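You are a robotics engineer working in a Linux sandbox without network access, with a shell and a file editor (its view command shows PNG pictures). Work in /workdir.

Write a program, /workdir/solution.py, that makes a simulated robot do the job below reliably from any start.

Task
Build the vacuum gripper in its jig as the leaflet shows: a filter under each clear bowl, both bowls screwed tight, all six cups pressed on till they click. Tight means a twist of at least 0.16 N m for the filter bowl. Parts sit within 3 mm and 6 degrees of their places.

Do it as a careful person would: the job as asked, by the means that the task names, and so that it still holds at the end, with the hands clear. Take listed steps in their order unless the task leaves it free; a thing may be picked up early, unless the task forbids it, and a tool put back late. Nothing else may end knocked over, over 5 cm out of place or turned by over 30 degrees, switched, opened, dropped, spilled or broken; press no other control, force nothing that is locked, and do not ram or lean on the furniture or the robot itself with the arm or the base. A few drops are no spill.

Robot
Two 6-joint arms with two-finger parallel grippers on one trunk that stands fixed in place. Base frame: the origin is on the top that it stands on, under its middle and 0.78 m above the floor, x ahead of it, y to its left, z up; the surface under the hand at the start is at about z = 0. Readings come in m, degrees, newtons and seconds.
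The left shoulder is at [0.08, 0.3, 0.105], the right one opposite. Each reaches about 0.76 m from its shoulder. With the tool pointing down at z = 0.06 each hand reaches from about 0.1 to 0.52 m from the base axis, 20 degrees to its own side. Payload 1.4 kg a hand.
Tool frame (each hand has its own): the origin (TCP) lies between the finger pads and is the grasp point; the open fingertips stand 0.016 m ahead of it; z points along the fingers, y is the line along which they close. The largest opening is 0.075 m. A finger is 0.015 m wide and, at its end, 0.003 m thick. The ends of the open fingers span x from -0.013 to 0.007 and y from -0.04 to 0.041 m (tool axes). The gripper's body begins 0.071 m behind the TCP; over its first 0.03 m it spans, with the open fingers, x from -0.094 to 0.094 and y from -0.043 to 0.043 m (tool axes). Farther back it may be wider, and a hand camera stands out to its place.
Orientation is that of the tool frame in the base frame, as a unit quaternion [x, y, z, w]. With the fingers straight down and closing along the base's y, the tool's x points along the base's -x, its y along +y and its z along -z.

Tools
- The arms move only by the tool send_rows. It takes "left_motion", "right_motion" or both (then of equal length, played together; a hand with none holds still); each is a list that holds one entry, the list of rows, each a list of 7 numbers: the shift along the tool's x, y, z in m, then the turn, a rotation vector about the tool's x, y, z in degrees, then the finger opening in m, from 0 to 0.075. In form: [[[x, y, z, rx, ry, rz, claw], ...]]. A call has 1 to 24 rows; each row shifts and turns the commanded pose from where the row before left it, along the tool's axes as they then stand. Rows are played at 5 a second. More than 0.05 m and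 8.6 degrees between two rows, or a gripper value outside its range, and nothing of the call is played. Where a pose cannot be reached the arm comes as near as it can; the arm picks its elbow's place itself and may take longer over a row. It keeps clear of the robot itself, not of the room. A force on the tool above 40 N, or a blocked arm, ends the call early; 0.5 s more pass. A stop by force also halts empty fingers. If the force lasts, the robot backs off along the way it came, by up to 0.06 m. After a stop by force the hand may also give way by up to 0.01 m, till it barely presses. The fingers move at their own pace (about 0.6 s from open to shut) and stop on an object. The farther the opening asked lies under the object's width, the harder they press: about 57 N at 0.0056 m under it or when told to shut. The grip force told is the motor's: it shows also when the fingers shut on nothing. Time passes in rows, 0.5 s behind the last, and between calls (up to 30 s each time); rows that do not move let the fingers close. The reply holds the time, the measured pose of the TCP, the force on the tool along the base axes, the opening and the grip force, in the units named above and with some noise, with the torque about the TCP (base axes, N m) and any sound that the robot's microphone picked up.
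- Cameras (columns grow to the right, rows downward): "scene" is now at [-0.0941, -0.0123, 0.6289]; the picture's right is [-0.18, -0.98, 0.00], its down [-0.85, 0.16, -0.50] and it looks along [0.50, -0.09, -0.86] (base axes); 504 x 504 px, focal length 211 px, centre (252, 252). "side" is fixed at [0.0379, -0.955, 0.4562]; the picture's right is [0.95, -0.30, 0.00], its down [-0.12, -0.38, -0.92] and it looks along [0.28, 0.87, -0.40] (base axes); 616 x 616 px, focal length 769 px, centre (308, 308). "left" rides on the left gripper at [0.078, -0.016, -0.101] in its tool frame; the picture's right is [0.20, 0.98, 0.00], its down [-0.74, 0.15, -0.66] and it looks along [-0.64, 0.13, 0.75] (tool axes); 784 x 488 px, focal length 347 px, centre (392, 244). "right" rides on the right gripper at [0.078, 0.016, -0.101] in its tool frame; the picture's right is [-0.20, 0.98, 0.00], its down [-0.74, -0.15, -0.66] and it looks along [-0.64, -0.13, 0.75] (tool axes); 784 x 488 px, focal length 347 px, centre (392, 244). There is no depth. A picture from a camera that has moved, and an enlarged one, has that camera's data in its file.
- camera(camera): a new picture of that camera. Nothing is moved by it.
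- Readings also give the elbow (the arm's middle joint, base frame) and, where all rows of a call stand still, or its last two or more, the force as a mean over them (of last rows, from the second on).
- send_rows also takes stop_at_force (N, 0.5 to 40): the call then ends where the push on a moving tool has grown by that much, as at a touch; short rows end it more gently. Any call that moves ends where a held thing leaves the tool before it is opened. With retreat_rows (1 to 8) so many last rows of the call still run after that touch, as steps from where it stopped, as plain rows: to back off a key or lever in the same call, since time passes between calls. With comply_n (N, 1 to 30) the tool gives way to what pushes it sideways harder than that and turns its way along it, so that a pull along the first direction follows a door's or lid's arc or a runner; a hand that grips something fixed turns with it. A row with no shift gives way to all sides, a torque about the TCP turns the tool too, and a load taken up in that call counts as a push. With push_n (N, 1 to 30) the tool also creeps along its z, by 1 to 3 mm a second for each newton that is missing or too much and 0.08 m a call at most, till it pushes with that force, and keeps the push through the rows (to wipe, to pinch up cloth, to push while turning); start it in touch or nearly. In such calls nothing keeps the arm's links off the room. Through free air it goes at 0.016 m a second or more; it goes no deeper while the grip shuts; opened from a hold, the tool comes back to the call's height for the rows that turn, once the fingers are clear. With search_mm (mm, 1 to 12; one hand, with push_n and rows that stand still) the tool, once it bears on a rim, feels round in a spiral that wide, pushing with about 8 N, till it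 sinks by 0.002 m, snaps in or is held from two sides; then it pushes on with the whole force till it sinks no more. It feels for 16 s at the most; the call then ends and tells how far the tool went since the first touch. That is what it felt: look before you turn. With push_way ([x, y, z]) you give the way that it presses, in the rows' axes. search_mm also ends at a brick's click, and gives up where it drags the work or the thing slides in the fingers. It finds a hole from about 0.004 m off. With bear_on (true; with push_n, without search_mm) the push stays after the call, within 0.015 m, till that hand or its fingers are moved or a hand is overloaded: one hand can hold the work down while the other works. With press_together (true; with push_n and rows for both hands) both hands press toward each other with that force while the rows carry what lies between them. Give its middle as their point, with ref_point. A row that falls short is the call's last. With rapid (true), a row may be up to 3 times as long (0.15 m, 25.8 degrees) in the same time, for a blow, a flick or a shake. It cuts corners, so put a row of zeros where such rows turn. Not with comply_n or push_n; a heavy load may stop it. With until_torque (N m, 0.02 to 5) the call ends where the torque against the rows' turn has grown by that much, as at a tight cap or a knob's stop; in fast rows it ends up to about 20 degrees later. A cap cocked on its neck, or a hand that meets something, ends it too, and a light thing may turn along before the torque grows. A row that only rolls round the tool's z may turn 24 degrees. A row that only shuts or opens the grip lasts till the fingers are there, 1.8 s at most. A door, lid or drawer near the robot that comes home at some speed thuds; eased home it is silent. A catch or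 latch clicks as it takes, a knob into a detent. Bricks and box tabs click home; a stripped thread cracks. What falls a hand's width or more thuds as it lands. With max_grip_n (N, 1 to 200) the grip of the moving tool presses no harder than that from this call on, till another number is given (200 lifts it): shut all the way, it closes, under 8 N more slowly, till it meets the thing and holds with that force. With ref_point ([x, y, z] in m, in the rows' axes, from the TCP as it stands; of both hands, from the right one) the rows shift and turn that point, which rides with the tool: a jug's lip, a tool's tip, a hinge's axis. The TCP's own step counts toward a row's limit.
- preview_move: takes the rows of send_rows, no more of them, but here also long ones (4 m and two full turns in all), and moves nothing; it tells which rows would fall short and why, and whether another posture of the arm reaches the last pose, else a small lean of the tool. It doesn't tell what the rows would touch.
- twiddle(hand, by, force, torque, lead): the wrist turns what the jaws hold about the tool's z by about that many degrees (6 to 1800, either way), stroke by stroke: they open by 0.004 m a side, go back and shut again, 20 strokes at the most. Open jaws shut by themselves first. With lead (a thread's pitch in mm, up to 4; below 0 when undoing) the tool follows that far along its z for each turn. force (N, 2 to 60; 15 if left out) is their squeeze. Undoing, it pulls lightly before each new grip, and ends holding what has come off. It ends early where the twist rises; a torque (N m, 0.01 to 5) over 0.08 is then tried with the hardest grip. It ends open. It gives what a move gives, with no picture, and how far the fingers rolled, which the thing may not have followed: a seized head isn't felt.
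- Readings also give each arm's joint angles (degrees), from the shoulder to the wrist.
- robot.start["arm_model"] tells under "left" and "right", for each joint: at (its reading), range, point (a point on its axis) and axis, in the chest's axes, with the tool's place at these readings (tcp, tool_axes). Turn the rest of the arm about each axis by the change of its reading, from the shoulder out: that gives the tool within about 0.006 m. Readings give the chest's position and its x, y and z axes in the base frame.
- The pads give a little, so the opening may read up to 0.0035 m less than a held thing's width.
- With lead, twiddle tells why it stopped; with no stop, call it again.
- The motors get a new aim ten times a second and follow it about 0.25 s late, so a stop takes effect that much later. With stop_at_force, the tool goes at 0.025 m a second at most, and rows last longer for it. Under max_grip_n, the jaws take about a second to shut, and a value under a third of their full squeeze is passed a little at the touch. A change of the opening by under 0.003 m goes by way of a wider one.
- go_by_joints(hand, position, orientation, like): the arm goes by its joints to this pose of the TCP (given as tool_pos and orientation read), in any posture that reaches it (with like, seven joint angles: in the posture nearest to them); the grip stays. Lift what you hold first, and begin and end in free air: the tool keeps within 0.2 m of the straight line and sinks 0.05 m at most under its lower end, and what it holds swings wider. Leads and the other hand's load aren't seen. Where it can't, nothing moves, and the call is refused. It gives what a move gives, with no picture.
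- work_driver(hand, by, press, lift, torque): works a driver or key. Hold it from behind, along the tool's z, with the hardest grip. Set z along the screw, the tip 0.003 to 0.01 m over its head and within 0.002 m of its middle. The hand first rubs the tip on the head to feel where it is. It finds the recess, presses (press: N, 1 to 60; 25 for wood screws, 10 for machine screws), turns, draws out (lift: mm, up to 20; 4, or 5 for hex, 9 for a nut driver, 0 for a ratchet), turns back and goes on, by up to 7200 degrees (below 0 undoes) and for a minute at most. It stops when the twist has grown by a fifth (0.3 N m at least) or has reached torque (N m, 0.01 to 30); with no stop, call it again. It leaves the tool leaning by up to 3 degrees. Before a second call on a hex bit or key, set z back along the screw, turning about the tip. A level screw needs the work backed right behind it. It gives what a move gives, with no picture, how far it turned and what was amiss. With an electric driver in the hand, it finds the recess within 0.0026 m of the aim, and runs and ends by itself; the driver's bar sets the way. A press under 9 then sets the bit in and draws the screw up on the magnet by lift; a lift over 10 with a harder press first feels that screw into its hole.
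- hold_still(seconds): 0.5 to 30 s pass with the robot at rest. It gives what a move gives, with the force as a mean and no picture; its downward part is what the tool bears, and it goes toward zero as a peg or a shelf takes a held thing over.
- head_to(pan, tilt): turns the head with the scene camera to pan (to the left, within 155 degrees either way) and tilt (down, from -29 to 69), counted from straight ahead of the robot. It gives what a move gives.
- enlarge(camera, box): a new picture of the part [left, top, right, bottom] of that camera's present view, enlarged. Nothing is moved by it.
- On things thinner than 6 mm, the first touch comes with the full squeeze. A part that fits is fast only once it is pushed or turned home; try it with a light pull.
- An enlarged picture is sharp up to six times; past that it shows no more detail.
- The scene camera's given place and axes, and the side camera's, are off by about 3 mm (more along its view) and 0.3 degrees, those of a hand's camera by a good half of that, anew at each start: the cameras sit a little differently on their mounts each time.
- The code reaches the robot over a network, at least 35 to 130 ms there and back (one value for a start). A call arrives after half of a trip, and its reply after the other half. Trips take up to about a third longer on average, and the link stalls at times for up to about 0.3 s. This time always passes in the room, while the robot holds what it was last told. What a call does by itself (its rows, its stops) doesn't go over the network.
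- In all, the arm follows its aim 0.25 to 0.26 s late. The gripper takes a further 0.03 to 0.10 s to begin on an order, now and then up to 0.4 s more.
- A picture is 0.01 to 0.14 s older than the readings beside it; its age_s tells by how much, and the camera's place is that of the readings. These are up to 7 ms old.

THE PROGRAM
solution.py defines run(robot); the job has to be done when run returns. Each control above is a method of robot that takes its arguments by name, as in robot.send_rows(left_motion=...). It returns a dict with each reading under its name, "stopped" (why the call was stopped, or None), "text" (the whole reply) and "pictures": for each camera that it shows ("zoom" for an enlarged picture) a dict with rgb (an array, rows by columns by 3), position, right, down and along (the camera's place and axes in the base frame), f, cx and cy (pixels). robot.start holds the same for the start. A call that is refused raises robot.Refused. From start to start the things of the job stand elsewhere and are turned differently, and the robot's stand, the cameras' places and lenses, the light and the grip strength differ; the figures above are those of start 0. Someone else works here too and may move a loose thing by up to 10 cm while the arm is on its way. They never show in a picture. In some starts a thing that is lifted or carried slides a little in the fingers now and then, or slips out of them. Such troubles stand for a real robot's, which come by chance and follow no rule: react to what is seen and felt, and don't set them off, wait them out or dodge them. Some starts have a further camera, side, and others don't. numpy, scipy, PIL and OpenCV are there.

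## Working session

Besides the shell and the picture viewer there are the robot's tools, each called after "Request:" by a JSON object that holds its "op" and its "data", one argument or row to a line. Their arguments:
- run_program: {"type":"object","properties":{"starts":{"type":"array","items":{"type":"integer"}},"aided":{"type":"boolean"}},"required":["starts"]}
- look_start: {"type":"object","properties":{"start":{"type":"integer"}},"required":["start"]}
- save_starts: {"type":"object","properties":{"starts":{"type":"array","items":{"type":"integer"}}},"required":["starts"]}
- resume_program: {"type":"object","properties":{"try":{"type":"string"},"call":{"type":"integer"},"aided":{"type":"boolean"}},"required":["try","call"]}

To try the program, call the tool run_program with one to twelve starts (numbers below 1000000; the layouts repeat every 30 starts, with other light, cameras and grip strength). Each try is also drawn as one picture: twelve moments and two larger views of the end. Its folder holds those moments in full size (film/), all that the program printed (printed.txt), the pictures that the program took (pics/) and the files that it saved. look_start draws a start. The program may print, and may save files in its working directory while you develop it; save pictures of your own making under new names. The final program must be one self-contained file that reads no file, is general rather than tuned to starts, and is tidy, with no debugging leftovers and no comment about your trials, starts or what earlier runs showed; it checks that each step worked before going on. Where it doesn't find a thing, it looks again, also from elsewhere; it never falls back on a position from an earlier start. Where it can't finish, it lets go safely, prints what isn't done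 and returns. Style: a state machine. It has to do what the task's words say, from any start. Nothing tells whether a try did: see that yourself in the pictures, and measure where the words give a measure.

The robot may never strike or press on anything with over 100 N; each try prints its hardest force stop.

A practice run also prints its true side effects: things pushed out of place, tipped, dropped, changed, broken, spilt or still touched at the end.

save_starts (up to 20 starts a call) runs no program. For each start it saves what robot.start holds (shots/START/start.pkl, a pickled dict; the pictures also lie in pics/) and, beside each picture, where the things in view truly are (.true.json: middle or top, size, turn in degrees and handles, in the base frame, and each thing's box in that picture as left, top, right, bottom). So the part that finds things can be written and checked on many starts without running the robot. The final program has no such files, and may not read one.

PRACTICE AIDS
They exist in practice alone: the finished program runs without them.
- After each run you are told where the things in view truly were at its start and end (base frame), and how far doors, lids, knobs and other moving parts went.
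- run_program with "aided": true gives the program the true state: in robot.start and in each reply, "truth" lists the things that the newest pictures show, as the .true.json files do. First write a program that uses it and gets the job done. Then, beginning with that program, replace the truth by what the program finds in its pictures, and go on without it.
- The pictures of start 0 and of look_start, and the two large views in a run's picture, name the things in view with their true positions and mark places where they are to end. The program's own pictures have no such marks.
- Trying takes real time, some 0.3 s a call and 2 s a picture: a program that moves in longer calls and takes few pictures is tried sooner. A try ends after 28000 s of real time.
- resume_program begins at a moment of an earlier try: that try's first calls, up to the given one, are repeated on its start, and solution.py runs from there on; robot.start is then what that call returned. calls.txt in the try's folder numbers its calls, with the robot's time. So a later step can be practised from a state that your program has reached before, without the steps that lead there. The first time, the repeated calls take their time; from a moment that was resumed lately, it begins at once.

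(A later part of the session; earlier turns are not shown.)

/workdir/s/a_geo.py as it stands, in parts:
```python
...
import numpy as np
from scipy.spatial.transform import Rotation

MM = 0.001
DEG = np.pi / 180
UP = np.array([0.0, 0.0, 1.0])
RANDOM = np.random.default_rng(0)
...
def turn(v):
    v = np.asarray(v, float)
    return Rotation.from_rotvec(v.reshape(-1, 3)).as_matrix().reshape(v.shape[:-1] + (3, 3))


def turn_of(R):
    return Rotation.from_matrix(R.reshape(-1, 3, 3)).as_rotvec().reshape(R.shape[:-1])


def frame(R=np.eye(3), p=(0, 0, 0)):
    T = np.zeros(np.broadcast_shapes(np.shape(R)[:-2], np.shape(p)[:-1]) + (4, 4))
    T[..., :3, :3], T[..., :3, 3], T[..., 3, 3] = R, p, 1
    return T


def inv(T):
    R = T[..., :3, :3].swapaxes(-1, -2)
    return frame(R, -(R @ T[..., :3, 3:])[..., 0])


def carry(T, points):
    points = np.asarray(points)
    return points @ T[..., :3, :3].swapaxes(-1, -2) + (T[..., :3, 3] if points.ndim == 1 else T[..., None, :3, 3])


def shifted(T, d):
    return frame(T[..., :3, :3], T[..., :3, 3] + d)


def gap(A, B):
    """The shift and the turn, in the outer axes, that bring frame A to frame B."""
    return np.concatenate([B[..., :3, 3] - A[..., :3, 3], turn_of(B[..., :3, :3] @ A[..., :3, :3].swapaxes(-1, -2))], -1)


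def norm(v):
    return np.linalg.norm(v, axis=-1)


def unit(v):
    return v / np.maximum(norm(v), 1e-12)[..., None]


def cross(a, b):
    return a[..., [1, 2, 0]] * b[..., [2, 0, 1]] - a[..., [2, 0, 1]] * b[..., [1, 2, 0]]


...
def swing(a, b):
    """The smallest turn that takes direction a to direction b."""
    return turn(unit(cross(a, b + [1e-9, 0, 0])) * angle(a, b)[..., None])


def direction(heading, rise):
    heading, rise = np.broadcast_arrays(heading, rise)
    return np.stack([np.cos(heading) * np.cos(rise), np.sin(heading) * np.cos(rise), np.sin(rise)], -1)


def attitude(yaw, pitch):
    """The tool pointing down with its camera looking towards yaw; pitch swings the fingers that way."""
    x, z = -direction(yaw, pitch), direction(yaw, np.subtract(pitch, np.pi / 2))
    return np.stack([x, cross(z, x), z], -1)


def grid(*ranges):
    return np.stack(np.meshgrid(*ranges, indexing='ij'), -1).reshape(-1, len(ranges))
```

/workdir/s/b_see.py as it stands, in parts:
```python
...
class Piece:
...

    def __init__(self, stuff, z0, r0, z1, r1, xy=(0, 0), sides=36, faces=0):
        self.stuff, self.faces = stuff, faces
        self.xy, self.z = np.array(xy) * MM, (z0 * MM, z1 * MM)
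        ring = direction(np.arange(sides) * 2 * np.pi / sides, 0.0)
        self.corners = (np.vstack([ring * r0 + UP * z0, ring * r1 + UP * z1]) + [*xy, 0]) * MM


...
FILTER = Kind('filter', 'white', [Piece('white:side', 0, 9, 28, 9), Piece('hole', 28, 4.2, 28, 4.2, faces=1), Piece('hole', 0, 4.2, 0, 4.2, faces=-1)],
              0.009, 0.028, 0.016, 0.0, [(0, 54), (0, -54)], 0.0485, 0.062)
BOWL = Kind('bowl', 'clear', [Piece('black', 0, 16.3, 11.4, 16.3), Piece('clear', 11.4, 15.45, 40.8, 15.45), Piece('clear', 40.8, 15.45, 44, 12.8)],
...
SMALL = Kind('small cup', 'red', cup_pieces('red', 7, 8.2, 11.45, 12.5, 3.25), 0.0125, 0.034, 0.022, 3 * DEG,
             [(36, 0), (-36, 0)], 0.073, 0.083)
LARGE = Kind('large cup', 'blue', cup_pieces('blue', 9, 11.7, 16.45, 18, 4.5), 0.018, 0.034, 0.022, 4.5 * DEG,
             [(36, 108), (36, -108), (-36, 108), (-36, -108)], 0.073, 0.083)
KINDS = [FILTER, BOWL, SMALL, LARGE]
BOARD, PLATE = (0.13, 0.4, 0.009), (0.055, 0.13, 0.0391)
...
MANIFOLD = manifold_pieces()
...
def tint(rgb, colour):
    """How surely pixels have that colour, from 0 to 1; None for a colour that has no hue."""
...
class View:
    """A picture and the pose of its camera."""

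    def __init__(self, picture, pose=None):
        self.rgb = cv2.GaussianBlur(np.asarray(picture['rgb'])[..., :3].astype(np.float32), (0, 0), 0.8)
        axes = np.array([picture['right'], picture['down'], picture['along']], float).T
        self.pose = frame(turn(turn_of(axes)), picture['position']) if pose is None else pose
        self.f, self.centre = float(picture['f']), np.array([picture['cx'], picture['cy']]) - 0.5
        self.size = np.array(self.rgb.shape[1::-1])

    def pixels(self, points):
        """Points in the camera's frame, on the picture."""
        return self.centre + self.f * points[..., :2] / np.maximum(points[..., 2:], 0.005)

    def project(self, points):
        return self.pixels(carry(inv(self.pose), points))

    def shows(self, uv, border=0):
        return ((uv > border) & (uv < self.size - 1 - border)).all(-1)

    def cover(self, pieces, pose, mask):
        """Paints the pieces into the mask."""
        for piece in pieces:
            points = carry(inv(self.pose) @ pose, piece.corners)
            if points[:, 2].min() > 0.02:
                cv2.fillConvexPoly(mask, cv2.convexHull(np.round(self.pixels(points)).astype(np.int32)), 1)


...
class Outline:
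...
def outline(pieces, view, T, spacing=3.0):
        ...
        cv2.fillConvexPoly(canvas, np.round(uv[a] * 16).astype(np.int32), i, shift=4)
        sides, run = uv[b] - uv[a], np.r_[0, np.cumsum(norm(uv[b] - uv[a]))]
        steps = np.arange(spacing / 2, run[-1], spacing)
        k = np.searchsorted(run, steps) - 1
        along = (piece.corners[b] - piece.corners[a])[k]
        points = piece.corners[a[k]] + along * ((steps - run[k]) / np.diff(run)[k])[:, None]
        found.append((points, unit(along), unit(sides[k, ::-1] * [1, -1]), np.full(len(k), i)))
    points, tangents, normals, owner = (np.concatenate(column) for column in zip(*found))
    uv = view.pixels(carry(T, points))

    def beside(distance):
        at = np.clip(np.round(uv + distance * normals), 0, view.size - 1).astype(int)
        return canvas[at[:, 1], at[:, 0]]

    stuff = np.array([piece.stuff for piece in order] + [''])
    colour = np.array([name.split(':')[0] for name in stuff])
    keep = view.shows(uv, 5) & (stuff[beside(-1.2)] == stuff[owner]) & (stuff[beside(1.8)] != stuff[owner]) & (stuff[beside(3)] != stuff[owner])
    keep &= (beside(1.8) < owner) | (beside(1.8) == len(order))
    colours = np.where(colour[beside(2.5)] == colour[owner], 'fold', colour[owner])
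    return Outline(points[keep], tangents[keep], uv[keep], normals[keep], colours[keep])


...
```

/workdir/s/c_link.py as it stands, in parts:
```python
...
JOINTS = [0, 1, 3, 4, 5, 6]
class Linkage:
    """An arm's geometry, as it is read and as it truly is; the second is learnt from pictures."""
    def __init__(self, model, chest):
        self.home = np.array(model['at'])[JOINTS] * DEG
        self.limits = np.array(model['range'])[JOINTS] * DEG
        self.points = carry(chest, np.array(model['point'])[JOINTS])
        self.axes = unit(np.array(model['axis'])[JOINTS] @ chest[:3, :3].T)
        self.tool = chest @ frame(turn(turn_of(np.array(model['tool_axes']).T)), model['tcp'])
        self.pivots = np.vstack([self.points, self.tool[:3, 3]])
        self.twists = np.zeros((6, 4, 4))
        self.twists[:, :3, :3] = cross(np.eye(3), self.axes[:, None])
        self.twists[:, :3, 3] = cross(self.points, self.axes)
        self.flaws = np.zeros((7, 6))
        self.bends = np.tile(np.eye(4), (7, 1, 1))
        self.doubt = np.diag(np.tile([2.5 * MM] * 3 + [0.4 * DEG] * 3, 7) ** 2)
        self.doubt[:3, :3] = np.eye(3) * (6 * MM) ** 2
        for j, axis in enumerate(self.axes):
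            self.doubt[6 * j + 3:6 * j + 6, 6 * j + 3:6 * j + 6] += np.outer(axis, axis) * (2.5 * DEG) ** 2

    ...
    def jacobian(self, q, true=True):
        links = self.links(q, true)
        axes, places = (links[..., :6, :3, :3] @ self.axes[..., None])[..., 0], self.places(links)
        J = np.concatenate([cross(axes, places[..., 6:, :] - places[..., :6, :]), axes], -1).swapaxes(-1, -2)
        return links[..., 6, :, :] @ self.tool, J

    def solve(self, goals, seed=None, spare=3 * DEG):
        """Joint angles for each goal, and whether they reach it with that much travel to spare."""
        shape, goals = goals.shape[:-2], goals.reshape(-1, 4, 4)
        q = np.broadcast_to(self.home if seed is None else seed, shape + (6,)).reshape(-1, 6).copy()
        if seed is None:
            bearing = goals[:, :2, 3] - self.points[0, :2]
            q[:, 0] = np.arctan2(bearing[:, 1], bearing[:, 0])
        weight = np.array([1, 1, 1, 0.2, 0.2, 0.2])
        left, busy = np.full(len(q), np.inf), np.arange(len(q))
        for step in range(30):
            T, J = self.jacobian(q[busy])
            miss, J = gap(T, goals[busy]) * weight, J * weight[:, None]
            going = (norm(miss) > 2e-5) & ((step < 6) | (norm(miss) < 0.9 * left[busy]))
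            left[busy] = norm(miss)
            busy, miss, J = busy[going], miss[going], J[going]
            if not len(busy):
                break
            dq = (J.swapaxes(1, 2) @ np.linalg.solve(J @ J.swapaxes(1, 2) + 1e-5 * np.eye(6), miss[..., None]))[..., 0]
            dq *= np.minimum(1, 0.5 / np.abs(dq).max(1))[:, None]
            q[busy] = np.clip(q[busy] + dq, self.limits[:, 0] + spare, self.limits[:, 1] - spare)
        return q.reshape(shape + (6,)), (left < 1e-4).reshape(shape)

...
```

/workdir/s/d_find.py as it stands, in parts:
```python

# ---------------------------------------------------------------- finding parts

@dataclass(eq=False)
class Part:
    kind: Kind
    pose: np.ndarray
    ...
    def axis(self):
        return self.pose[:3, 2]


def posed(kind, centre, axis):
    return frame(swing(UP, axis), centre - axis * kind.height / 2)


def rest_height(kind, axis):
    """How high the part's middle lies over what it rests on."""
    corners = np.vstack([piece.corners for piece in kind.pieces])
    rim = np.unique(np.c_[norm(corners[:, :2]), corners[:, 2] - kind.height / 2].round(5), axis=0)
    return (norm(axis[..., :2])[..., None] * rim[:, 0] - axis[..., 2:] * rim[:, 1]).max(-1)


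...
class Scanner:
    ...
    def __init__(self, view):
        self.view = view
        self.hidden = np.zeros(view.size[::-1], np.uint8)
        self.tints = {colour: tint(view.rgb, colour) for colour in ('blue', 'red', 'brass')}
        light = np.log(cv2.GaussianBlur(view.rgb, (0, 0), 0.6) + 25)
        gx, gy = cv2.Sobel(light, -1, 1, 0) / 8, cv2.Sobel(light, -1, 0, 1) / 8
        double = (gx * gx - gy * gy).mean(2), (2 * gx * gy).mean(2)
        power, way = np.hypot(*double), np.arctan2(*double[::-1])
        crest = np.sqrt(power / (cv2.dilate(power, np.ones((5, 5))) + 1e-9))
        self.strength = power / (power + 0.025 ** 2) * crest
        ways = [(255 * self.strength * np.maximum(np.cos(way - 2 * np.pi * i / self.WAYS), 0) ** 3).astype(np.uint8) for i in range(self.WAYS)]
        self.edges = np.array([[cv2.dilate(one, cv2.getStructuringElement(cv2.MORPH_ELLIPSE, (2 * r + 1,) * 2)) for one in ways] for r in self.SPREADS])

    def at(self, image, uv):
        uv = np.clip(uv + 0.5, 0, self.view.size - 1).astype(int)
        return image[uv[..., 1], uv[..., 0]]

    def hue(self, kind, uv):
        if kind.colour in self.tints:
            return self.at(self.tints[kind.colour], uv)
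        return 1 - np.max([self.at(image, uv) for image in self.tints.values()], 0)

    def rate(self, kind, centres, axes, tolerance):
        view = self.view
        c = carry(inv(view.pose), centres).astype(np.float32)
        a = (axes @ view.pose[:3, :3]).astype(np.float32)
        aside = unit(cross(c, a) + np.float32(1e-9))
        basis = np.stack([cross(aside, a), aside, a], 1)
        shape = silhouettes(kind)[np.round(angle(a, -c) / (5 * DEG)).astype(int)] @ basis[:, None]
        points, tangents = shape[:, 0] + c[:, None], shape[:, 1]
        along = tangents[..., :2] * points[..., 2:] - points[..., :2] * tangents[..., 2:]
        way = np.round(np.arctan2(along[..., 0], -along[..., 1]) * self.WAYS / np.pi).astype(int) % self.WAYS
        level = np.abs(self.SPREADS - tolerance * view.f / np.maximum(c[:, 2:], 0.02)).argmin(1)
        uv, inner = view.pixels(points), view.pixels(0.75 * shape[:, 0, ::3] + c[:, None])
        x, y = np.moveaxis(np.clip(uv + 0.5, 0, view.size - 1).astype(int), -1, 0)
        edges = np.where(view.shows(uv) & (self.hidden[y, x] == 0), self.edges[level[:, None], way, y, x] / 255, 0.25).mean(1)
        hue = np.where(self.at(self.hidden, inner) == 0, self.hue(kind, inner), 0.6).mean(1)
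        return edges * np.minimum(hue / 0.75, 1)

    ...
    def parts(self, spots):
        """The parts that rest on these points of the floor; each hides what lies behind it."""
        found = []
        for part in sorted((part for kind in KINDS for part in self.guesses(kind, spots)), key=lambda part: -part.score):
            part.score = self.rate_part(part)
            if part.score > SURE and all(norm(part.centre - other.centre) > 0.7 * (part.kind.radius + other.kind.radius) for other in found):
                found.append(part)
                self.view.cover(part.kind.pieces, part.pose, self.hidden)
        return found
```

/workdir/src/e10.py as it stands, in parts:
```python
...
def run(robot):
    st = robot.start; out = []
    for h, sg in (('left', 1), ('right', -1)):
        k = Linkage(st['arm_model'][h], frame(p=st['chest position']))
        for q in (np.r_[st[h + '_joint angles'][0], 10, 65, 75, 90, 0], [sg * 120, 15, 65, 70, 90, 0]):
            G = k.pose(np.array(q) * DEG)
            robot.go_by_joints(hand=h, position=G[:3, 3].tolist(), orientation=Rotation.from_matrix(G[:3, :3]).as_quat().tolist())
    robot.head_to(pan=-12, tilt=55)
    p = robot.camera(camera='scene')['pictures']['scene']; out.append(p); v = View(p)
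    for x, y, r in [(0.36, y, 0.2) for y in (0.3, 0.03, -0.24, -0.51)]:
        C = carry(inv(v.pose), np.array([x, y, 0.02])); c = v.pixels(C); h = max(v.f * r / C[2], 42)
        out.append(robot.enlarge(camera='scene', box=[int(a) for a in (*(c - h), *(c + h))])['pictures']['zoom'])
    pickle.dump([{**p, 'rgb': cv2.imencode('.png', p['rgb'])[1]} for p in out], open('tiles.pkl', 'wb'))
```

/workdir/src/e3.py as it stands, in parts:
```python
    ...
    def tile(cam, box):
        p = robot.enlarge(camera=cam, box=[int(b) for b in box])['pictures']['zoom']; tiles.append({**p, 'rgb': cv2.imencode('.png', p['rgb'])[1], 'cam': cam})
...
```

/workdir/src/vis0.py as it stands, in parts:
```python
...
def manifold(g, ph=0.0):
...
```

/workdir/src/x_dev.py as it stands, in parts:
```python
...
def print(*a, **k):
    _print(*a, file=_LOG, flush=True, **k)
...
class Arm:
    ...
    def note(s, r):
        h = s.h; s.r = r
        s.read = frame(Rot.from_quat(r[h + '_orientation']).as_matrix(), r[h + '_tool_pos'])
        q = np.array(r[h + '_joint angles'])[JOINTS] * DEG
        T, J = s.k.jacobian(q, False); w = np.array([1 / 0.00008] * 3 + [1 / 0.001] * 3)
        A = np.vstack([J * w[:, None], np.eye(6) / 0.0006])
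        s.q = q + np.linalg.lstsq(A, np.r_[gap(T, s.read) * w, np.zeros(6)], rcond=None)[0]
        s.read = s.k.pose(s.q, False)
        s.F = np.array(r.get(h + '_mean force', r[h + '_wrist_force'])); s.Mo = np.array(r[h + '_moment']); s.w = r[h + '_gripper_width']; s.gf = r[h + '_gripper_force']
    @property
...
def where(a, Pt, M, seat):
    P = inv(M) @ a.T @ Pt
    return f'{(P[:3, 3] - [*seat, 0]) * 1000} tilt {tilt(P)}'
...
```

```bash
cd /workdir; python - <<'E'
import re
p='s/c_link.py';s=open(p).read()
s=s.replace("""        self.limits = np.array(model['range'])[JOINTS] * DEG
""","""        self.limits = np.array(model['range'])[JOINTS] * DEG
        self.limits[2, 0], self.limits[4] = 22 * DEG, (20 * DEG, 160 * DEG)    # keeps the elbow and the wrist bent
""")
s=s.replace("q[:, 0] = np.arctan2(bearing[:, 1], bearing[:, 0])","q[:, 0] = self.axes[0, 2] * np.arctan2(bearing[:, 1], bearing[:, 0])")
open(p,'w').write(s)

p='s/b_see.py';s=open(p).read()
s=s.replace('''    def __init__(self, stuff, z0, r0, z1, r1, xy=(0, 0), sides=36, faces=0):''','''    def __init__(self, stuff, z0, r0, z1, r1, xy=(0, 0), sides=36, faces=0):''')
s=s.replace('''    """A picture and the pose of its camera."""
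''','''    """A picture, the pose of its camera, and a mask of what is known to be in the way."""
''')
s=s.replace('''        self.size = np.array(self.rgb.shape[1::-1])
''','''        self.size = np.array(self.rgb.shape[1::-1])
        self.hidden = np.zeros(self.rgb.shape[:2], bool)
''')
i=s.index('    def cover(self');j=s.index('@dataclass\nclass Outline')
s=s[:i]+'''    def at(self, image, uv):
        uv = np.clip(uv + 0.5, 0, self.size - 1).astype(int)
        return image[uv[..., 1], uv[..., 0]]

    def shadow(self, hulls):
        """The pixels that these convex things cover; each is given by its corners."""
        mask = np.zeros(self.rgb.shape[:2], np.uint8)
        for corners in hulls:
            cv2.fillConvexPoly(mask, cv2.convexHull(np.round(self.project(corners)).astype(np.int32)), 1)
        return mask > 0


def hulls(pieces, pose):
    return [carry(pose, piece.corners) for piece in pieces]


'''+s[j:]
s=s.replace('''    def beside(distance):
        at = np.clip(np.round(uv + distance * normals), 0, view.size - 1).astype(int)
        return canvas[at[:, 1], at[:, 0]]

''','''    inside, near, far = (view.at(canvas, uv + distance * normals) for distance in (-1.2, 1.8, 3))
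''')
s=s.replace('''    keep = view.shows(uv, 5) & (stuff[beside(-1.2)] == stuff[owner]) & (stuff[beside(1.8)] != stuff[owner]) & (stuff[beside(3)] != stuff[owner])
    keep &= (beside(1.8) < owner) | (beside(1.8) == len(order))
    colours = np.where(colour[beside(2.5)] == colour[owner], 'fold', colour[owner])
''','''    keep = (stuff[inside] == stuff[owner]) & (stuff[near] != stuff[owner]) & (stuff[far] != stuff[owner])
    keep &= ((near < owner) | (near == len(order))) & view.shows(uv, 5) & ~view.at(view.hidden, uv)
    colours = np.where(colour[far] == colour[owner], 'fold', colour[owner])
''')
s=s.replace("    uv = view.pixels(carry(T, points))\n\n    inside","    uv = view.pixels(carry(T, points))\n    inside")
s+='''

def seek_brass(view, pose, pivot, slack, count=3000):
    """A random search about a rough pose of the manifold for the one that lays its brass on brass."""
    points = carry(pose, [piece.corners.mean(0) for piece in MANIFOLD if piece.stuff == 'brass']) - pivot
    brass, size = tint(view.rgb, 'brass'), view.f * 0.007 / norm(points + pivot - view.pose[:3, 3]).min()
    tries, spread = RANDOM.normal(size=(count, 6)), 0.35 * np.minimum(1, np.repeat([0.01, 0.1], 3) / slack)
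    for step, blur in enumerate((1.3, 1.0, 0.7, 0.5, 0.4, 0.3)):
        moves = frame(turn(tries[:, 3:] * slack[3:]), pivot + tries[:, :3] * slack[:3])
        uv = view.project(carry(moves, points))
        seen = view.at(cv2.GaussianBlur(brass, (0, 0), blur * size), uv) * view.shows(uv)
        best = np.argsort(0.03 * (tries ** 2).sum(1) - np.sqrt(seen + 0.01).sum(1))[:100]
        tries = (tries[best, None] + RANDOM.normal(size=(100, 30, 6)) * np.linspace(0, 1.5, 30)[:, None] * spread * 0.65 ** step).reshape(-1, 6)
    return moves[best[0]] @ shifted(pose, -pivot)


class Camera:
    def __init__(self, robot, name):
        self.robot, self.name = robot, name
        self.lens = View(robot.start['pictures'][name])

    def take(self, pose=None, centre=None, size=None):
        """A new view: the whole one, or one enlarged to show size on each side of a point."""
        if centre is None:
            return View(self.robot.camera(camera=self.name)['pictures'][self.name], pose)
        lens, point = self.lens, carry(inv(pose), centre)
        half = lens.size / 2 * np.clip(2 * lens.f * size / max(point[2], 0.02) / lens.size[1], 1 / 6, 1)
        middle = np.clip(lens.pixels(point), half, lens.size - half)
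        box = np.round([middle - half, middle + half]).astype(int).ravel().tolist()
        return View(self.robot.enlarge(camera=self.name, box=box)['pictures']['zoom'], pose)
'''
open(p,'w').write(s)

p='s/d_find.py';s=open(p).read()
s=s.replace("self.hidden = np.zeros(view.size[::-1], np.uint8)","self.hidden = view.hidden.copy()")
i=s.index('    def at(self');j=s.index('    def hue(')
s=s[:i]+s[j:]
s=s.replace('self.at(','self.view.at(')
s=s.replace("(self.hidden[y, x] == 0)","~self.hidden[y, x]").replace("np.where(self.view.at(self.hidden, inner) == 0, self.hue(kind, inner), 0.6)","np.where(view.at(self.hidden, inner), 0.6, self.hue(kind, inner))")
s=s.replace("self.view.cover(part.kind.pieces, part.pose, self.hidden)","self.hidden |= self.view.shadow(part.hulls)")
s=s.replace('''        return self.pose[:3, 2]

''','''        return self.pose[:3, 2]

    @property
    def hulls(self):
        return hulls(self.kind.pieces, self.pose)

''',1)
s=s.replace('''    return frame(swing(UP, axis), centre - axis * kind.height / 2)''','''    """The part's frame, with its y level."""
    aside = unit(cross(UP, axis) + [0, 1e-9, 0])
    return frame(np.stack([cross(aside, axis), aside, axis], -1), centre - axis * kind.height / 2)''')
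s=s.replace('''# ---------------------------------------------------------------- finding parts
''','''# ---------------------------------------------------------------- finding parts

SURE = 0.45

''')
open(p,'w').write(s)
E
cat > s/e_arm.py <<'E'


# ---------------------------------------------------------------- moving an arm

OPEN = 0.075
FRICTION = np.array([0.15, 0.6, 0.45, 0.25, 0.25, 0.25]) * DEG    # how far each joint trails its command
STIFFNESS = np.array([80.0, 80.0, 80.0, 20.0, 10.0, 10.0])    # N m a radian
PARKED = np.array([-110, 10, 75, 65, 90, 0]) * DEG
SHOULDER = np.array([0.0, -1, 0, 0, 0, 0])    # the joint move that lifts the hand

# The hand as balls (x, y, z, radius) in the tool's frame. A finger is given from its inner face.
FINGER = np.array([(x, r, z, r) for z, back, r, count in
                   ((14.5, -8, 1.5, 3), (9, -13, 2.2, 4), (2, -20, 3, 4), (-6, -28, 3.7, 4),
                    (-15, -37, 4.7, 4), (-26, -48, 6, 4), (-39, -72, 8, 5), (-54, -94, 10, 5))
                   for x in np.linspace(5 - r, back + r, count)]) * MM
BODY = np.array([(x, y, -78, 18) for x in (-9, -33, -56, -80) for y in (-29, 0, 29)] + [(-44, 0, z, 36) for z in (-115, -150, -185)]
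                + [(85, -16, -110, 23), (85, 16, -110, 23), (55, 0, -122, 21), (20, 0, -122, 21)]) * MM


class Trouble(Exception):
    """A step did not work out."""


class Arm:
    """One arm with its gripper and camera. Its poses are true ones, as far as its linkage has learnt."""

    def __init__(self, robot, side):
        start = robot.start
        self.robot, self.side, self.camera = robot, side, Camera(robot, side)
        self.link = Linkage(start['arm_model'][side], frame(turn(turn_of(np.array(start['chest axes']).T)), start['chest position']))
        self.sounds, self.sights, self.parked = '', 0, False
        self.opening, self.load, self.midplanes = OPEN, None, []
        self.aim, self.bearing = None, np.zeros(6)
        self.note(start)
        self.eye = frame(self.pose[:3, :3].T @ self.camera.lens.pose[:3, :3], [0.0776, 0.016 if side == 'right' else -0.016, -0.1008])

    @property
    def pose(self):
        return self.link.pose(self.q)

    @property
    def held(self):
        """The load, in the base frame."""
        return Part(self.load.kind, self.pose @ self.load.pose)

    @property
    def midplane(self):
        """Where along the tool's y the fingers meet, as its camera sees it."""
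        return np.median(self.midplanes) if self.midplanes else 0.0

    def note(self, reply):
        """Takes the readings. The joint angles are sharpened by the tool's pose, which is read more finely."""
        place, quaternion, angles, self.width, self.moment = (
            np.array(reply[f'{self.side}_{name}']) for name in ('tool_pos', 'orientation', 'joint angles', 'gripper_width', 'moment'))
        q, weight = angles[JOINTS] * DEG, np.repeat([7.5, 0.6], 3)
        T, J = self.link.jacobian(q, False)
        J, miss = J * weight[:, None], gap(T, frame(Rotation.from_quat(quaternion).as_matrix(), place)) * weight
        self.q = q + np.linalg.solve(J.T @ J + np.eye(6), J.T @ miss)
        self.sounds += ' '.join(line for line in reply.get('text', '').splitlines() if line.startswith('heard'))
        DEV.note(self, reply)

    def anchor(self):
        """Sets the command to where the arm is, since a stop leaves it unknown."""
        self.aim, self.bearing = self.q, np.zeros(6)
        T = self.link.pose(self.q, False)
        try:
            self.note(self.robot.go_by_joints(hand=self.side, position=T[:3, 3].tolist(), like=(np.insert(self.q, 2, 0) / DEG).tolist(),
                                              orientation=Rotation.from_matrix(T[:3, :3]).as_quat().tolist()))
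        except self.robot.Refused as refusal:
            print(f'The {self.side} arm goes on from its readings: {refusal}')

    def drive(self, path, pause=1, pace=0.035, **limits):
        """Runs the command through these joint angles."""
        if self.aim is None:
            self.anchor()
        stops, self.parked = [self.aim], False
        for goal in path:
            poses = self.link.pose(np.linspace(stops[-1], goal, 9), False)
            steps = gap(poses[:-1], poses[1:])
            count = int(8 * max(norm(steps[:, :3]).max() / pace, norm(steps[:, 3:]).max() / (8 * DEG))) + 1
            stops += list(np.linspace(stops[-1], goal, count + 1)[1:])
        poses = self.link.pose(np.array(stops + stops[-1:] * pause), False)
        steps = inv(poses[:-1]) @ poses[1:]
        rows = np.c_[steps[:, :3, 3], turn_of(steps[:, :3, :3]) / DEG, np.full(len(steps), self.opening)].round(8).tolist()
        self.aim = None
        for first in range(0, len(rows), 24):
            reply = self.robot.send_rows(**{f'{self.side}_motion': [rows[first:first + 24]]}, **limits)
            self.note(reply)
            if reply['stopped']:
                raise Trouble(f'the {self.side} arm was stopped: {reply["stopped"]}')
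        self.aim = stops[-1]

    def follow(self, poses, push=0.0, **limits):
        """Runs the tool through poses, leading each joint by its friction and bearing down with push newtons."""
        if self.aim is None:
            self.anchor()
        q, lag, path = self.q, np.clip(self.aim - self.q - self.bearing, -1.3 * FRICTION, 1.3 * FRICTION), []
        point = self.load.pose[:3, 3] if self.load else np.zeros(3)
        for pose in poses:
            goal, reached = self.link.solve(pose, q, 0.5 * DEG)
            if not reached:
                raise Trouble(f'a pose is out of the {self.side} arm\'s reach')
            lead = 0.8 * FRICTION * np.tanh((goal - q) / (0.15 * DEG))
            q, lag = goal, np.where(lead > 0, np.maximum(lag, lead), np.minimum(lag, lead))
            self.bearing = -push * np.r_[UP, cross(pose[:3, :3] @ point, UP)] @ self.link.jacobian(q)[1] / STIFFNESS
            path.append(q + lag + self.bearing)
        self.drive(path, **limits)

    def move(self, goal, push=0.0):
        """Goes straight to the goal."""
        here = self.pose
        way = gap(here, goal)
        count = int(max(norm(way[:3]) / 0.006, norm(way[3:]) / (6 * DEG))) + 1
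        steps = np.arange(1, count + 1)[:, None] / count * way
        self.follow(frame(turn(steps[:, 3:]) @ here[:3, :3], here[:3, 3] + steps[:, :3]), push)

    def settle(self, goal, tolerance):
        """Corrects till the tool, or its load's foot, is that close to the goal sideways."""
        point = self.load.pose[:3, 3] if self.load else np.zeros(3)
        for attempt in range(9):
            miss = carry(goal, point) - carry(self.pose, point)
            if norm(miss * [1, 1, 0.5]) < tolerance * (1 + attempt / 8) and norm(gap(self.pose, goal)[3:]) < 1 * DEG:
                break
            self.move(goal)
        DEV.log('settle', attempt, miss / MM)

    def rise(self, height):
        """Goes up: straight as far as the arm reaches, and the rest of the way from the shoulder."""
        steps = np.linspace(0, height, 9)
        reached = self.link.solve(shifted(self.pose, steps[:, None] * UP), self.q, 1 * DEG)[1]
        straight = steps[np.cumprod(reached) > 0].max(initial=0)
        if straight:
            self.move(shifted(self.pose, straight * UP))
        if straight < height:
            self.drive([self.q + SHOULDER * (height - straight) / 0.35])

    def fingers(self, opening):
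        self.opening = opening
        self.drive([], pause=3)

    def grips(self, kind):
        return 1.5 * kind.radius < self.width < 2 * kind.radius + 0.003

    def placing(self, pose):
        """The tool's pose that gives the load this foot and axis with the least turning."""
        held = self.held
        return frame(swing(held.axis, pose[:3, 2]) @ held.pose[:3, :3], pose[:3, 3]) @ inv(self.load.pose)

    def finger_balls(self, opening):
        return [(FINGER + [0, opening / 2, 0, 0]) * [1, side, 1, 1] + [0, self.midplane, 0, 0] for side in (-1, 1)]

    def balls(self, q, opening, load=None):
        """The centres and radii of balls that fill the forearm, the hand and its load at these joint angles."""
        balls = [*self.finger_balls(opening), BODY]
        if load:
            balls.append(np.c_[carry(load.pose, np.linspace(0.2, 0.8, 3)[:, None] * UP * load.kind.height), [load.kind.radius] * 3])
        balls, links = np.vstack(balls), self.link.links(q)
        joints = self.link.places(links)
        wrist = np.stack([joints[..., 4, :], joints[..., 3, :], (2 * joints[..., 3, :] + joints[..., 2, :]) / 3], -2)
        return np.concatenate([carry(links[..., 6, :, :] @ self.link.tool, balls[:, :3]), wrist], -2), np.r_[balls[:, 3], [0.055] * 3]

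    def finger_hulls(self, pose, opening):
        corners = np.vstack([np.eye(3), -np.eye(3)])
        return [carry(pose, (balls[:, None, :3] + corners * balls[:, None, 3:]).reshape(-1, 3)) for balls in self.finger_balls(opening)]

    def sees(self, q, points, opening):
        """How well the camera would see each point from these joint angles, from 0 to 1."""
        lens = self.camera.lens
        blind = lens.shadow(self.finger_hulls(lens.pose @ inv(self.eye), opening))
        points = carry(inv(self.link.pose(q) @ self.eye), points)
        uv = lens.pixels(points)
        return (lens.shows(uv, 25) & ~lens.at(blind, uv)) * np.minimum(1, 0.19 / norm(points)) ** 2

    def look(self, centre=None, size=None):
        view = self.camera.take(self.pose @ self.eye, centre, size)
        view.hidden = view.shadow(self.finger_hulls(self.pose, float(self.width)))
        DEV.picture(self, view)
        return view
E
cat > s/f_bench.py <<'E'


# ---------------------------------------------------------------- what is on the table

CELL = 0.006
ROOM = np.array([[0.2, -0.72, 0.0], [0.8, 0.6, 0.33]])    # the space in which other things are mapped
LEAFLET_SLOPE = np.tan(55 * DEG)


@dataclass(eq=False)
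class Seat:
    """A place on the manifold. It is filled once its part is on it, and done once that is fast."""
    kind: Kind
    pose: np.ndarray
    filled: bool = False
    done: bool = False

    @property
    def part(self):
        return Part(self.kind, self.pose)


def post(pose, radius, height):
    """A solid: the pose of its middle, its half sizes, and how far it is rounded out about its z."""
    return pose @ frame(p=UP * height / 2), UP * height / 2, radius


def slab(pose, half_x, half_y, top):
    return pose @ frame(p=UP * (top - 0.1)), np.array([half_x, half_y, 0.1]), 0.0


def brush(size):
    return np.ones((size, size), np.uint8)


class Bench:
    """The manifold with its seats, the loose parts, and everything that an arm has to keep clear of."""

    def __init__(self, pose, view, arms):
        self.pose, self.parts, self.rests = pose, [], []
        self.seats = [Seat(kind, pose @ frame(p=[x * MM, y * MM, kind.seated])) for kind in KINDS for x, y in kind.seats]
        self.landmarks = carry(pose, [[x * MM, y * MM, 0.05] for kind in (FILTER, SMALL, LARGE) for x, y in kind.seats])
        self.fixed = [slab(pose, 2, 2, 0), slab(pose, *BOARD), slab(pose, PLATE[0] + 0.008, PLATE[1] + 0.008, PLATE[2])]
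        self.fixed += [post(frame(p=[-0.05, 0, 0]), 0.04, 0.7)] + [post(frame(p=arm.link.points[0] * [1, 1, 0]), 0.06, 0.15) for arm in arms]
        for kind, shapes in ((FILTER, ((0.0113, 0.0484), (0.0034, 0.062))), (SMALL, ((0.0085, 0.083),)), (LARGE, ((0.0085, 0.083),))):
            self.fixed += [post(pose @ frame(p=[x * MM, y * MM, 0]), *shape) for x, y in kind.seats for shape in shapes]
        self.fixed += [post(pose @ frame(p=[PLATE[0] + 0.01, y * MM, 0]), 0.009, PLATE[2]) for _, y in FILTER.seats]
        self.room = self.map_room(view)
        self.spots = self.floor(grid(np.arange(0.05, 0.66, 0.005), np.arange(-0.75, 0.6, 0.005)))
        self.spots = self.spots[self.free(self.spots + 0.01 * UP) > 0.004]

    def floor(self, xy):
        """The points on the table, the board or the plate at these places."""
        points = np.c_[xy, np.zeros(len(xy))]
        away = np.abs(carry(inv(self.pose), points)[:, :2])
        points[:, 2] = np.select([(away < PLATE[:2]).all(1), (away < BOARD[:2]).all(1)], [PLATE[2], BOARD[2]])
        return points

    def map_room(self, view):
        """The distance to the other things, which are far lighter or darker than the table. Each is taken
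        to rise from its foot as high as the picture allows; the wide white one, the leaflet, leans back."""
        xs, ys, zs = (np.arange(low, high, CELL) for low, high in ROOM.T)
        ground, shape, grey = self.floor(grid(xs, ys)), (len(xs), len(ys)), view.rgb.mean(2)
        board = np.median(view.at(grey, view.project(ground[ground[:, 2] == BOARD[2]])))
        white, black = ndimage.binary_fill_holes(ndimage.binary_closing(grey > 1.2 * board, brush(3))), grey < 0.25 * board
        white &= ~view.shadow([carry(self.pose, grid([-0.07, 0.07], [-0.14, 0.14], [0, PLATE[2]]))])
        odd = ndimage.binary_fill_holes(ndimage.binary_closing(white | black, brush(5)))
        solid = np.stack([view.at(odd, view.project(ground * [1, 1, 0] + z * UP)).reshape(shape) for z in zs], -1)
        leaflet = ndimage.binary_opening(view.at(white, view.project(ground * [1, 1, 0])).reshape(shape), brush(17))
        leaflet = ndimage.binary_dilation(leaflet, brush(5)) & solid[..., 0]
        solid[..., 0] = leaflet | ndimage.binary_opening(solid[..., 0] & ~leaflet & (ground[:, 2] == 0).reshape(shape), brush(7))
        solid &= ~leaflet[..., None] | (zs <= LEAFLET_SLOPE * CELL * leaflet.cumsum(0)[..., None])
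        solid = np.logical_and.accumulate(solid, -1)
        DEV.room(view, solid)
        return ndimage.distance_transform_edt(~solid).astype(np.float32) * CELL - CELL / 2

    def free(self, points):
        """How far points are from the other things."""
        inside = np.clip(points, ROOM[0], ROOM[1] - CELL)
        return np.hypot(self.room[tuple(np.moveaxis(np.round((inside - ROOM[0]) / CELL).astype(int), -1, 0))].clip(0), norm(points - inside))

    def clearances(self, centres, radii, without=None):
        """For each set of balls, how far it is from each thing that matters."""
        centres = centres.astype(np.float32)
        low, high = centres.min((0, 1)), centres.max((0, 1))
        things = [thing for thing in self.parts + [seat for seat in self.seats if seat.filled] if thing is not without]
        found = [(self.free(centres) - radii).min(-1)]
        for pose, half, rounding in self.fixed + [post(thing.pose, thing.kind.radius, thing.kind.height) for thing in things]:
            if norm(pose[:3, 3] - np.clip(pose[:3, 3], low, high)) < norm(half) + rounding + 0.06:
                x, y, z = np.moveaxis(np.abs(carry(inv(pose).astype(np.float32), centres)) - half.astype(np.float32), -1, 0)
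                out = np.hypot(x.clip(0), y.clip(0)) + np.minimum(np.maximum(x, y), 0) - rounding
                found.append((np.hypot(out.clip(0), z.clip(0)) + np.minimum(np.maximum(out, z), 0) - radii).min(-1))
        return np.stack(found, -1)

    def seated_hulls(self, drift=np.eye(4)):
        return [hull for seat in self.seats if seat.filled for hull in hulls(seat.kind.pieces, drift @ seat.pose)]

    def wanting(self, kind):
        return [seat for seat in self.seats if seat.kind is kind and not seat.filled]
E
cat > s/g_plan.py <<'E'


# ---------------------------------------------------------------- planning

ROLLS = frame(turn(np.arange(24)[:, None] * 15 * DEG * UP))
GRIPS = grid(np.arange(-17, 19) * 10 * DEG, [0.007, 0.0115])    # the tool's pitch against a part, and how far along its z the part is held
GRIP_COSTS = (GRIPS[:, 0].clip(-1.2, 1.2) / 0.7) ** 2 + 2.0 * (GRIPS[:, 1] > 0.01)
ABOVE = 0.04
TRANSFER_COST = 5.0


@dataclass
class Way:
    """How a hand holds a part at a place: the tool's pose, the joint angles above it, and how far the fingers open there."""
    cost: float = np.inf
    tool: np.ndarray = None
    above: np.ndarray = None
    opening: float = OPEN


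def grip_poses(arm, kind, grips):
    """The part's pose in the tool's frame for each pitch and depth."""
    R = attitude(0.0, grips[:, 0])
    points = np.c_[np.tile([-0.003, arm.midplane], (len(grips), 1)), grips[:, 1]]
    return inv(frame(R, kind.hold * UP - (R @ points[..., None])[..., 0]))


def rate_tools(arm, bench, kind, tools, rise, without):
    """For each tool pose: its cost, the joint angles that much above it, and the opening to use."""
    cost, opening = np.full(len(tools), np.inf), np.full(len(tools), OPEN)
    q, good = arm.link.solve(tools, spare=4 * DEG)
    above = q.copy()
    if good.any():
        above[good], good[good] = arm.link.solve(shifted(tools[good], rise * UP), q[good], 4 * DEG)
    if good.any():
        shut = bench.clearances(*arm.balls(q[good], 2 * kind.radius - 0.001), without)
        good[good] = shut.min(1) > 0.0015
    if good.any():
        gaps = np.array([0.007, 0.004])
        clear = [bench.clearances(*arm.balls(q[good], 2 * (kind.radius + spare)), without) for spare in gaps]
        risks = np.array([np.where(c.min(1) > 0.0015, 6 * np.exp(-c.clip(0) / 0.004).sum(1), np.inf) for c in clear]) + [[0], [0.7]]
        travel = np.minimum(np.minimum(q, above) - arm.link.limits[:, 0], arm.link.limits[:, 1] - np.maximum(q, above))[good]
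        cost[good] = risks.min(0) + 3 * np.exp(-travel / (8 * DEG)).sum(1) + 0.2 * q[good, 5] ** 2
        opening[good] = 2 * (kind.radius + gaps[risks.argmin(0)])
    return cost, above, opening


def ways(arm, bench, place, grips, near=0.0):
    """For each grip, the best way to hold a part at the place, which is a part or a seat."""
    kind, seat = place.kind, isinstance(place, Seat)
    tools = place.pose @ ROLLS @ inv(grips)[:, None]
    grip, roll = np.nonzero((np.abs(tools[..., 2, 1]) < 0.2) & (tools[..., 2, 2] < 0.15))
    found = [Way() for _ in grips]
    if len(grip):
        rise = max(ABOVE - 0.015, kind.mouth - kind.seated + 0.01) if seat else ABOVE
        cost, above, opening = rate_tools(arm, bench, kind, tools[grip, roll], rise, place)
        cost += near * norm(above - arm.q) + 5 * np.abs(tools[grip, roll, 2, 1])
        if seat:
            cost += 8 * np.exp(-arm.sees(above, bench.landmarks, 2 * kind.radius).sum(1))
        for i in np.nonzero(np.isfinite(cost))[0]:
            if cost[i] < found[grip[i]].cost:
                found[grip[i]] = Way(cost[i], tools[grip[i], roll[i]], above[i], opening[i])
    return found


@dataclass
class Transfer:
    """One pick and place, with the cost of the whole route that it begins."""
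    cost: float
    arm: Arm
    grip: np.ndarray
    part: Part
    place: object


def rest_places(bench, kind, axes):
    spots = [spot for spot in bench.rests if all(norm(part.centre - spot) > 0.055 for part in bench.parts)]
    return [Part(kind, posed(kind, spot + UP * rest_height(kind, axis), axis)) for spot in spots for axis in axes]


def route(arms, bench, parts, goals, whim):
    """The first transfer of the cheapest route that brings one of the parts to one of the goals. If need be it leads
    by way of rests on the table, where the part changes hands or is gripped anew. whim adds chance to the costs."""
    kind, extra = parts[0].kind, np.tile(GRIP_COSTS, len(arms)) + whim * RANDOM.random(len(arms) * len(GRIPS))
    extra += np.repeat([0.7 * arm.parked for arm in arms], len(GRIPS))
    lying = direction(np.arange(8) * 45 * DEG, kind.lean)
    places, costs, best = [], [], None
    for more, enough in ((parts + goals, 1.6), (rest_places(bench, kind, [UP]), 4.0), (rest_places(bench, kind, lying), np.inf)):
        places += more
        costs += [[way.cost for arm in arms for way in ways(arm, bench, place, grip_poses(arm, kind, GRIPS[:, :]))] for place in more]
        table = np.array(costs)
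        queue, visited = [(whim * RANDOM.random(), i, ()) for i in range(len(parts))], set()
        heapq.heapify(queue)
        while queue:
            total, i, first = heapq.heappop(queue)
            if places[i] in goals:
                start, end, label = first
                best = Transfer(total, arms[label // len(GRIPS)], GRIPS[label % len(GRIPS)], places[start], places[end])
                break
            if i not in visited:
                visited.add(i)
                legs = table[i] + table + extra + TRANSFER_COST
                for j in range(len(parts), len(places)):
                    if j not in visited and np.isfinite(legs[j].min()):
                        heapq.heappush(queue, (total + legs[j].min(), j, first or (i, j, int(legs[j].argmin()))))
        if best and best.cost < enough * 2 * TRANSFER_COST:
            break
    return best


def vantages(arm, bench, points, count):
    """Joint angles, unlike each other, from which the hand's camera sees the points well and the hand is far from everything."""
    q = RANDOM.uniform(np.array([-60, -10, 35, 10, 70, -100]) * DEG, np.array([85, 70, 130, 80, 110, 100]) * DEG, (12000, 6))
    worth = arm.sees(q, points, OPEN).mean(1) * (arm.link.pose(q)[:, 2, 2] < -0.7) * (arm.link.pose(q)[:, 2, 3] > 0.1)
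    likely = np.argsort(-worth)[:600]
    likely = likely[(worth[likely] > 0) & (bench.clearances(*arm.balls(q[likely], OPEN)).min(1) > 0.035)]
    q, worth, chosen = q[likely], worth[likely], []
    for _ in range(min(count, len(q))):
        novelty = np.min([norm((q - other) * [2, 2, 2, 1, 1, 0.6]) for other in chosen] + [np.full(len(q), 1.5)], 0)
        chosen.append(q[(worth * novelty).argmax()])
    return chosen


def travel(arm, bench, goal):
    """Takes the arm to these joint angles by the safest of a number of paths: lifted more or less at each end, and drawn in between."""
    paths, margin = [], 0.0 if arm.sights > 2 else 0.015
    for first, last, tuck in grid([0, 7, 15, 28], [0, 7, 15, 28], [0, 22]) * DEG:
        a, b = arm.q + first * SHOULDER, goal + last * SHOULDER
        paths.append([arm.q, a, (a + b) / 2 + tuck * np.array([0, -1, 1, -0.3, 0, 0]), b, goal])
    paths = np.clip(paths, arm.link.limits[:, 0], arm.link.limits[:, 1])
    samples = np.concatenate([np.linspace(paths[:, i], paths[:, i + 1], n, axis=1) for i, n in enumerate((8, 20, 20, 8))], 1)
    centres, radii = arm.balls(samples, float(max(arm.width, arm.opening)), arm.load)
    clear = bench.clearances(centres.reshape(-1, len(radii), 3), radii).min(1).reshape(len(paths), -1)
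    lengths = norm(np.diff(centres, axis=1)).max(-1)
    best = (lengths * (1 + 60 * np.exp(((margin - np.minimum(clear[:, 1:], clear[:, :-1])) / 0.006).clip(max=20)))).sum(1).argmin()
    DEV.log('travel', best, round(clear[best].min() / MM), round(clear[best, 8:-8].min() / MM))
    if clear[best].min() < min(0, clear[best, 0], clear[best, -1]) - 0.001:
        raise Trouble(f'no free path for the {arm.side} arm')
    stops = paths[best]
    arm.drive([q for before, q in zip(stops, stops[1:-1]) if norm(q - before) > 0] + [goal], pause=2, pace=0.025 if arm.load else 0.04)
E
sed -i 's/^from scipy.spatial.transform import Rotation/from scipy import ndimage\nfrom scipy.spatial.transform import Rotation/' s/a_geo.py
sed -i 's/GRIPS\[:, :\]/GRIPS/' s/g_plan.py
sed -i "s/0.009, 0.028, 0.016, 0.0,/0.009, 0.028, 0.019, 0.0,/" s/b_see.py; grep -n "0.009, 0.028" s/b_see.py
```

```text
45:              0.009, 0.028, 0.019, 0.0, [(0, 54), (0, -54)], 0.0485, 0.062)
```

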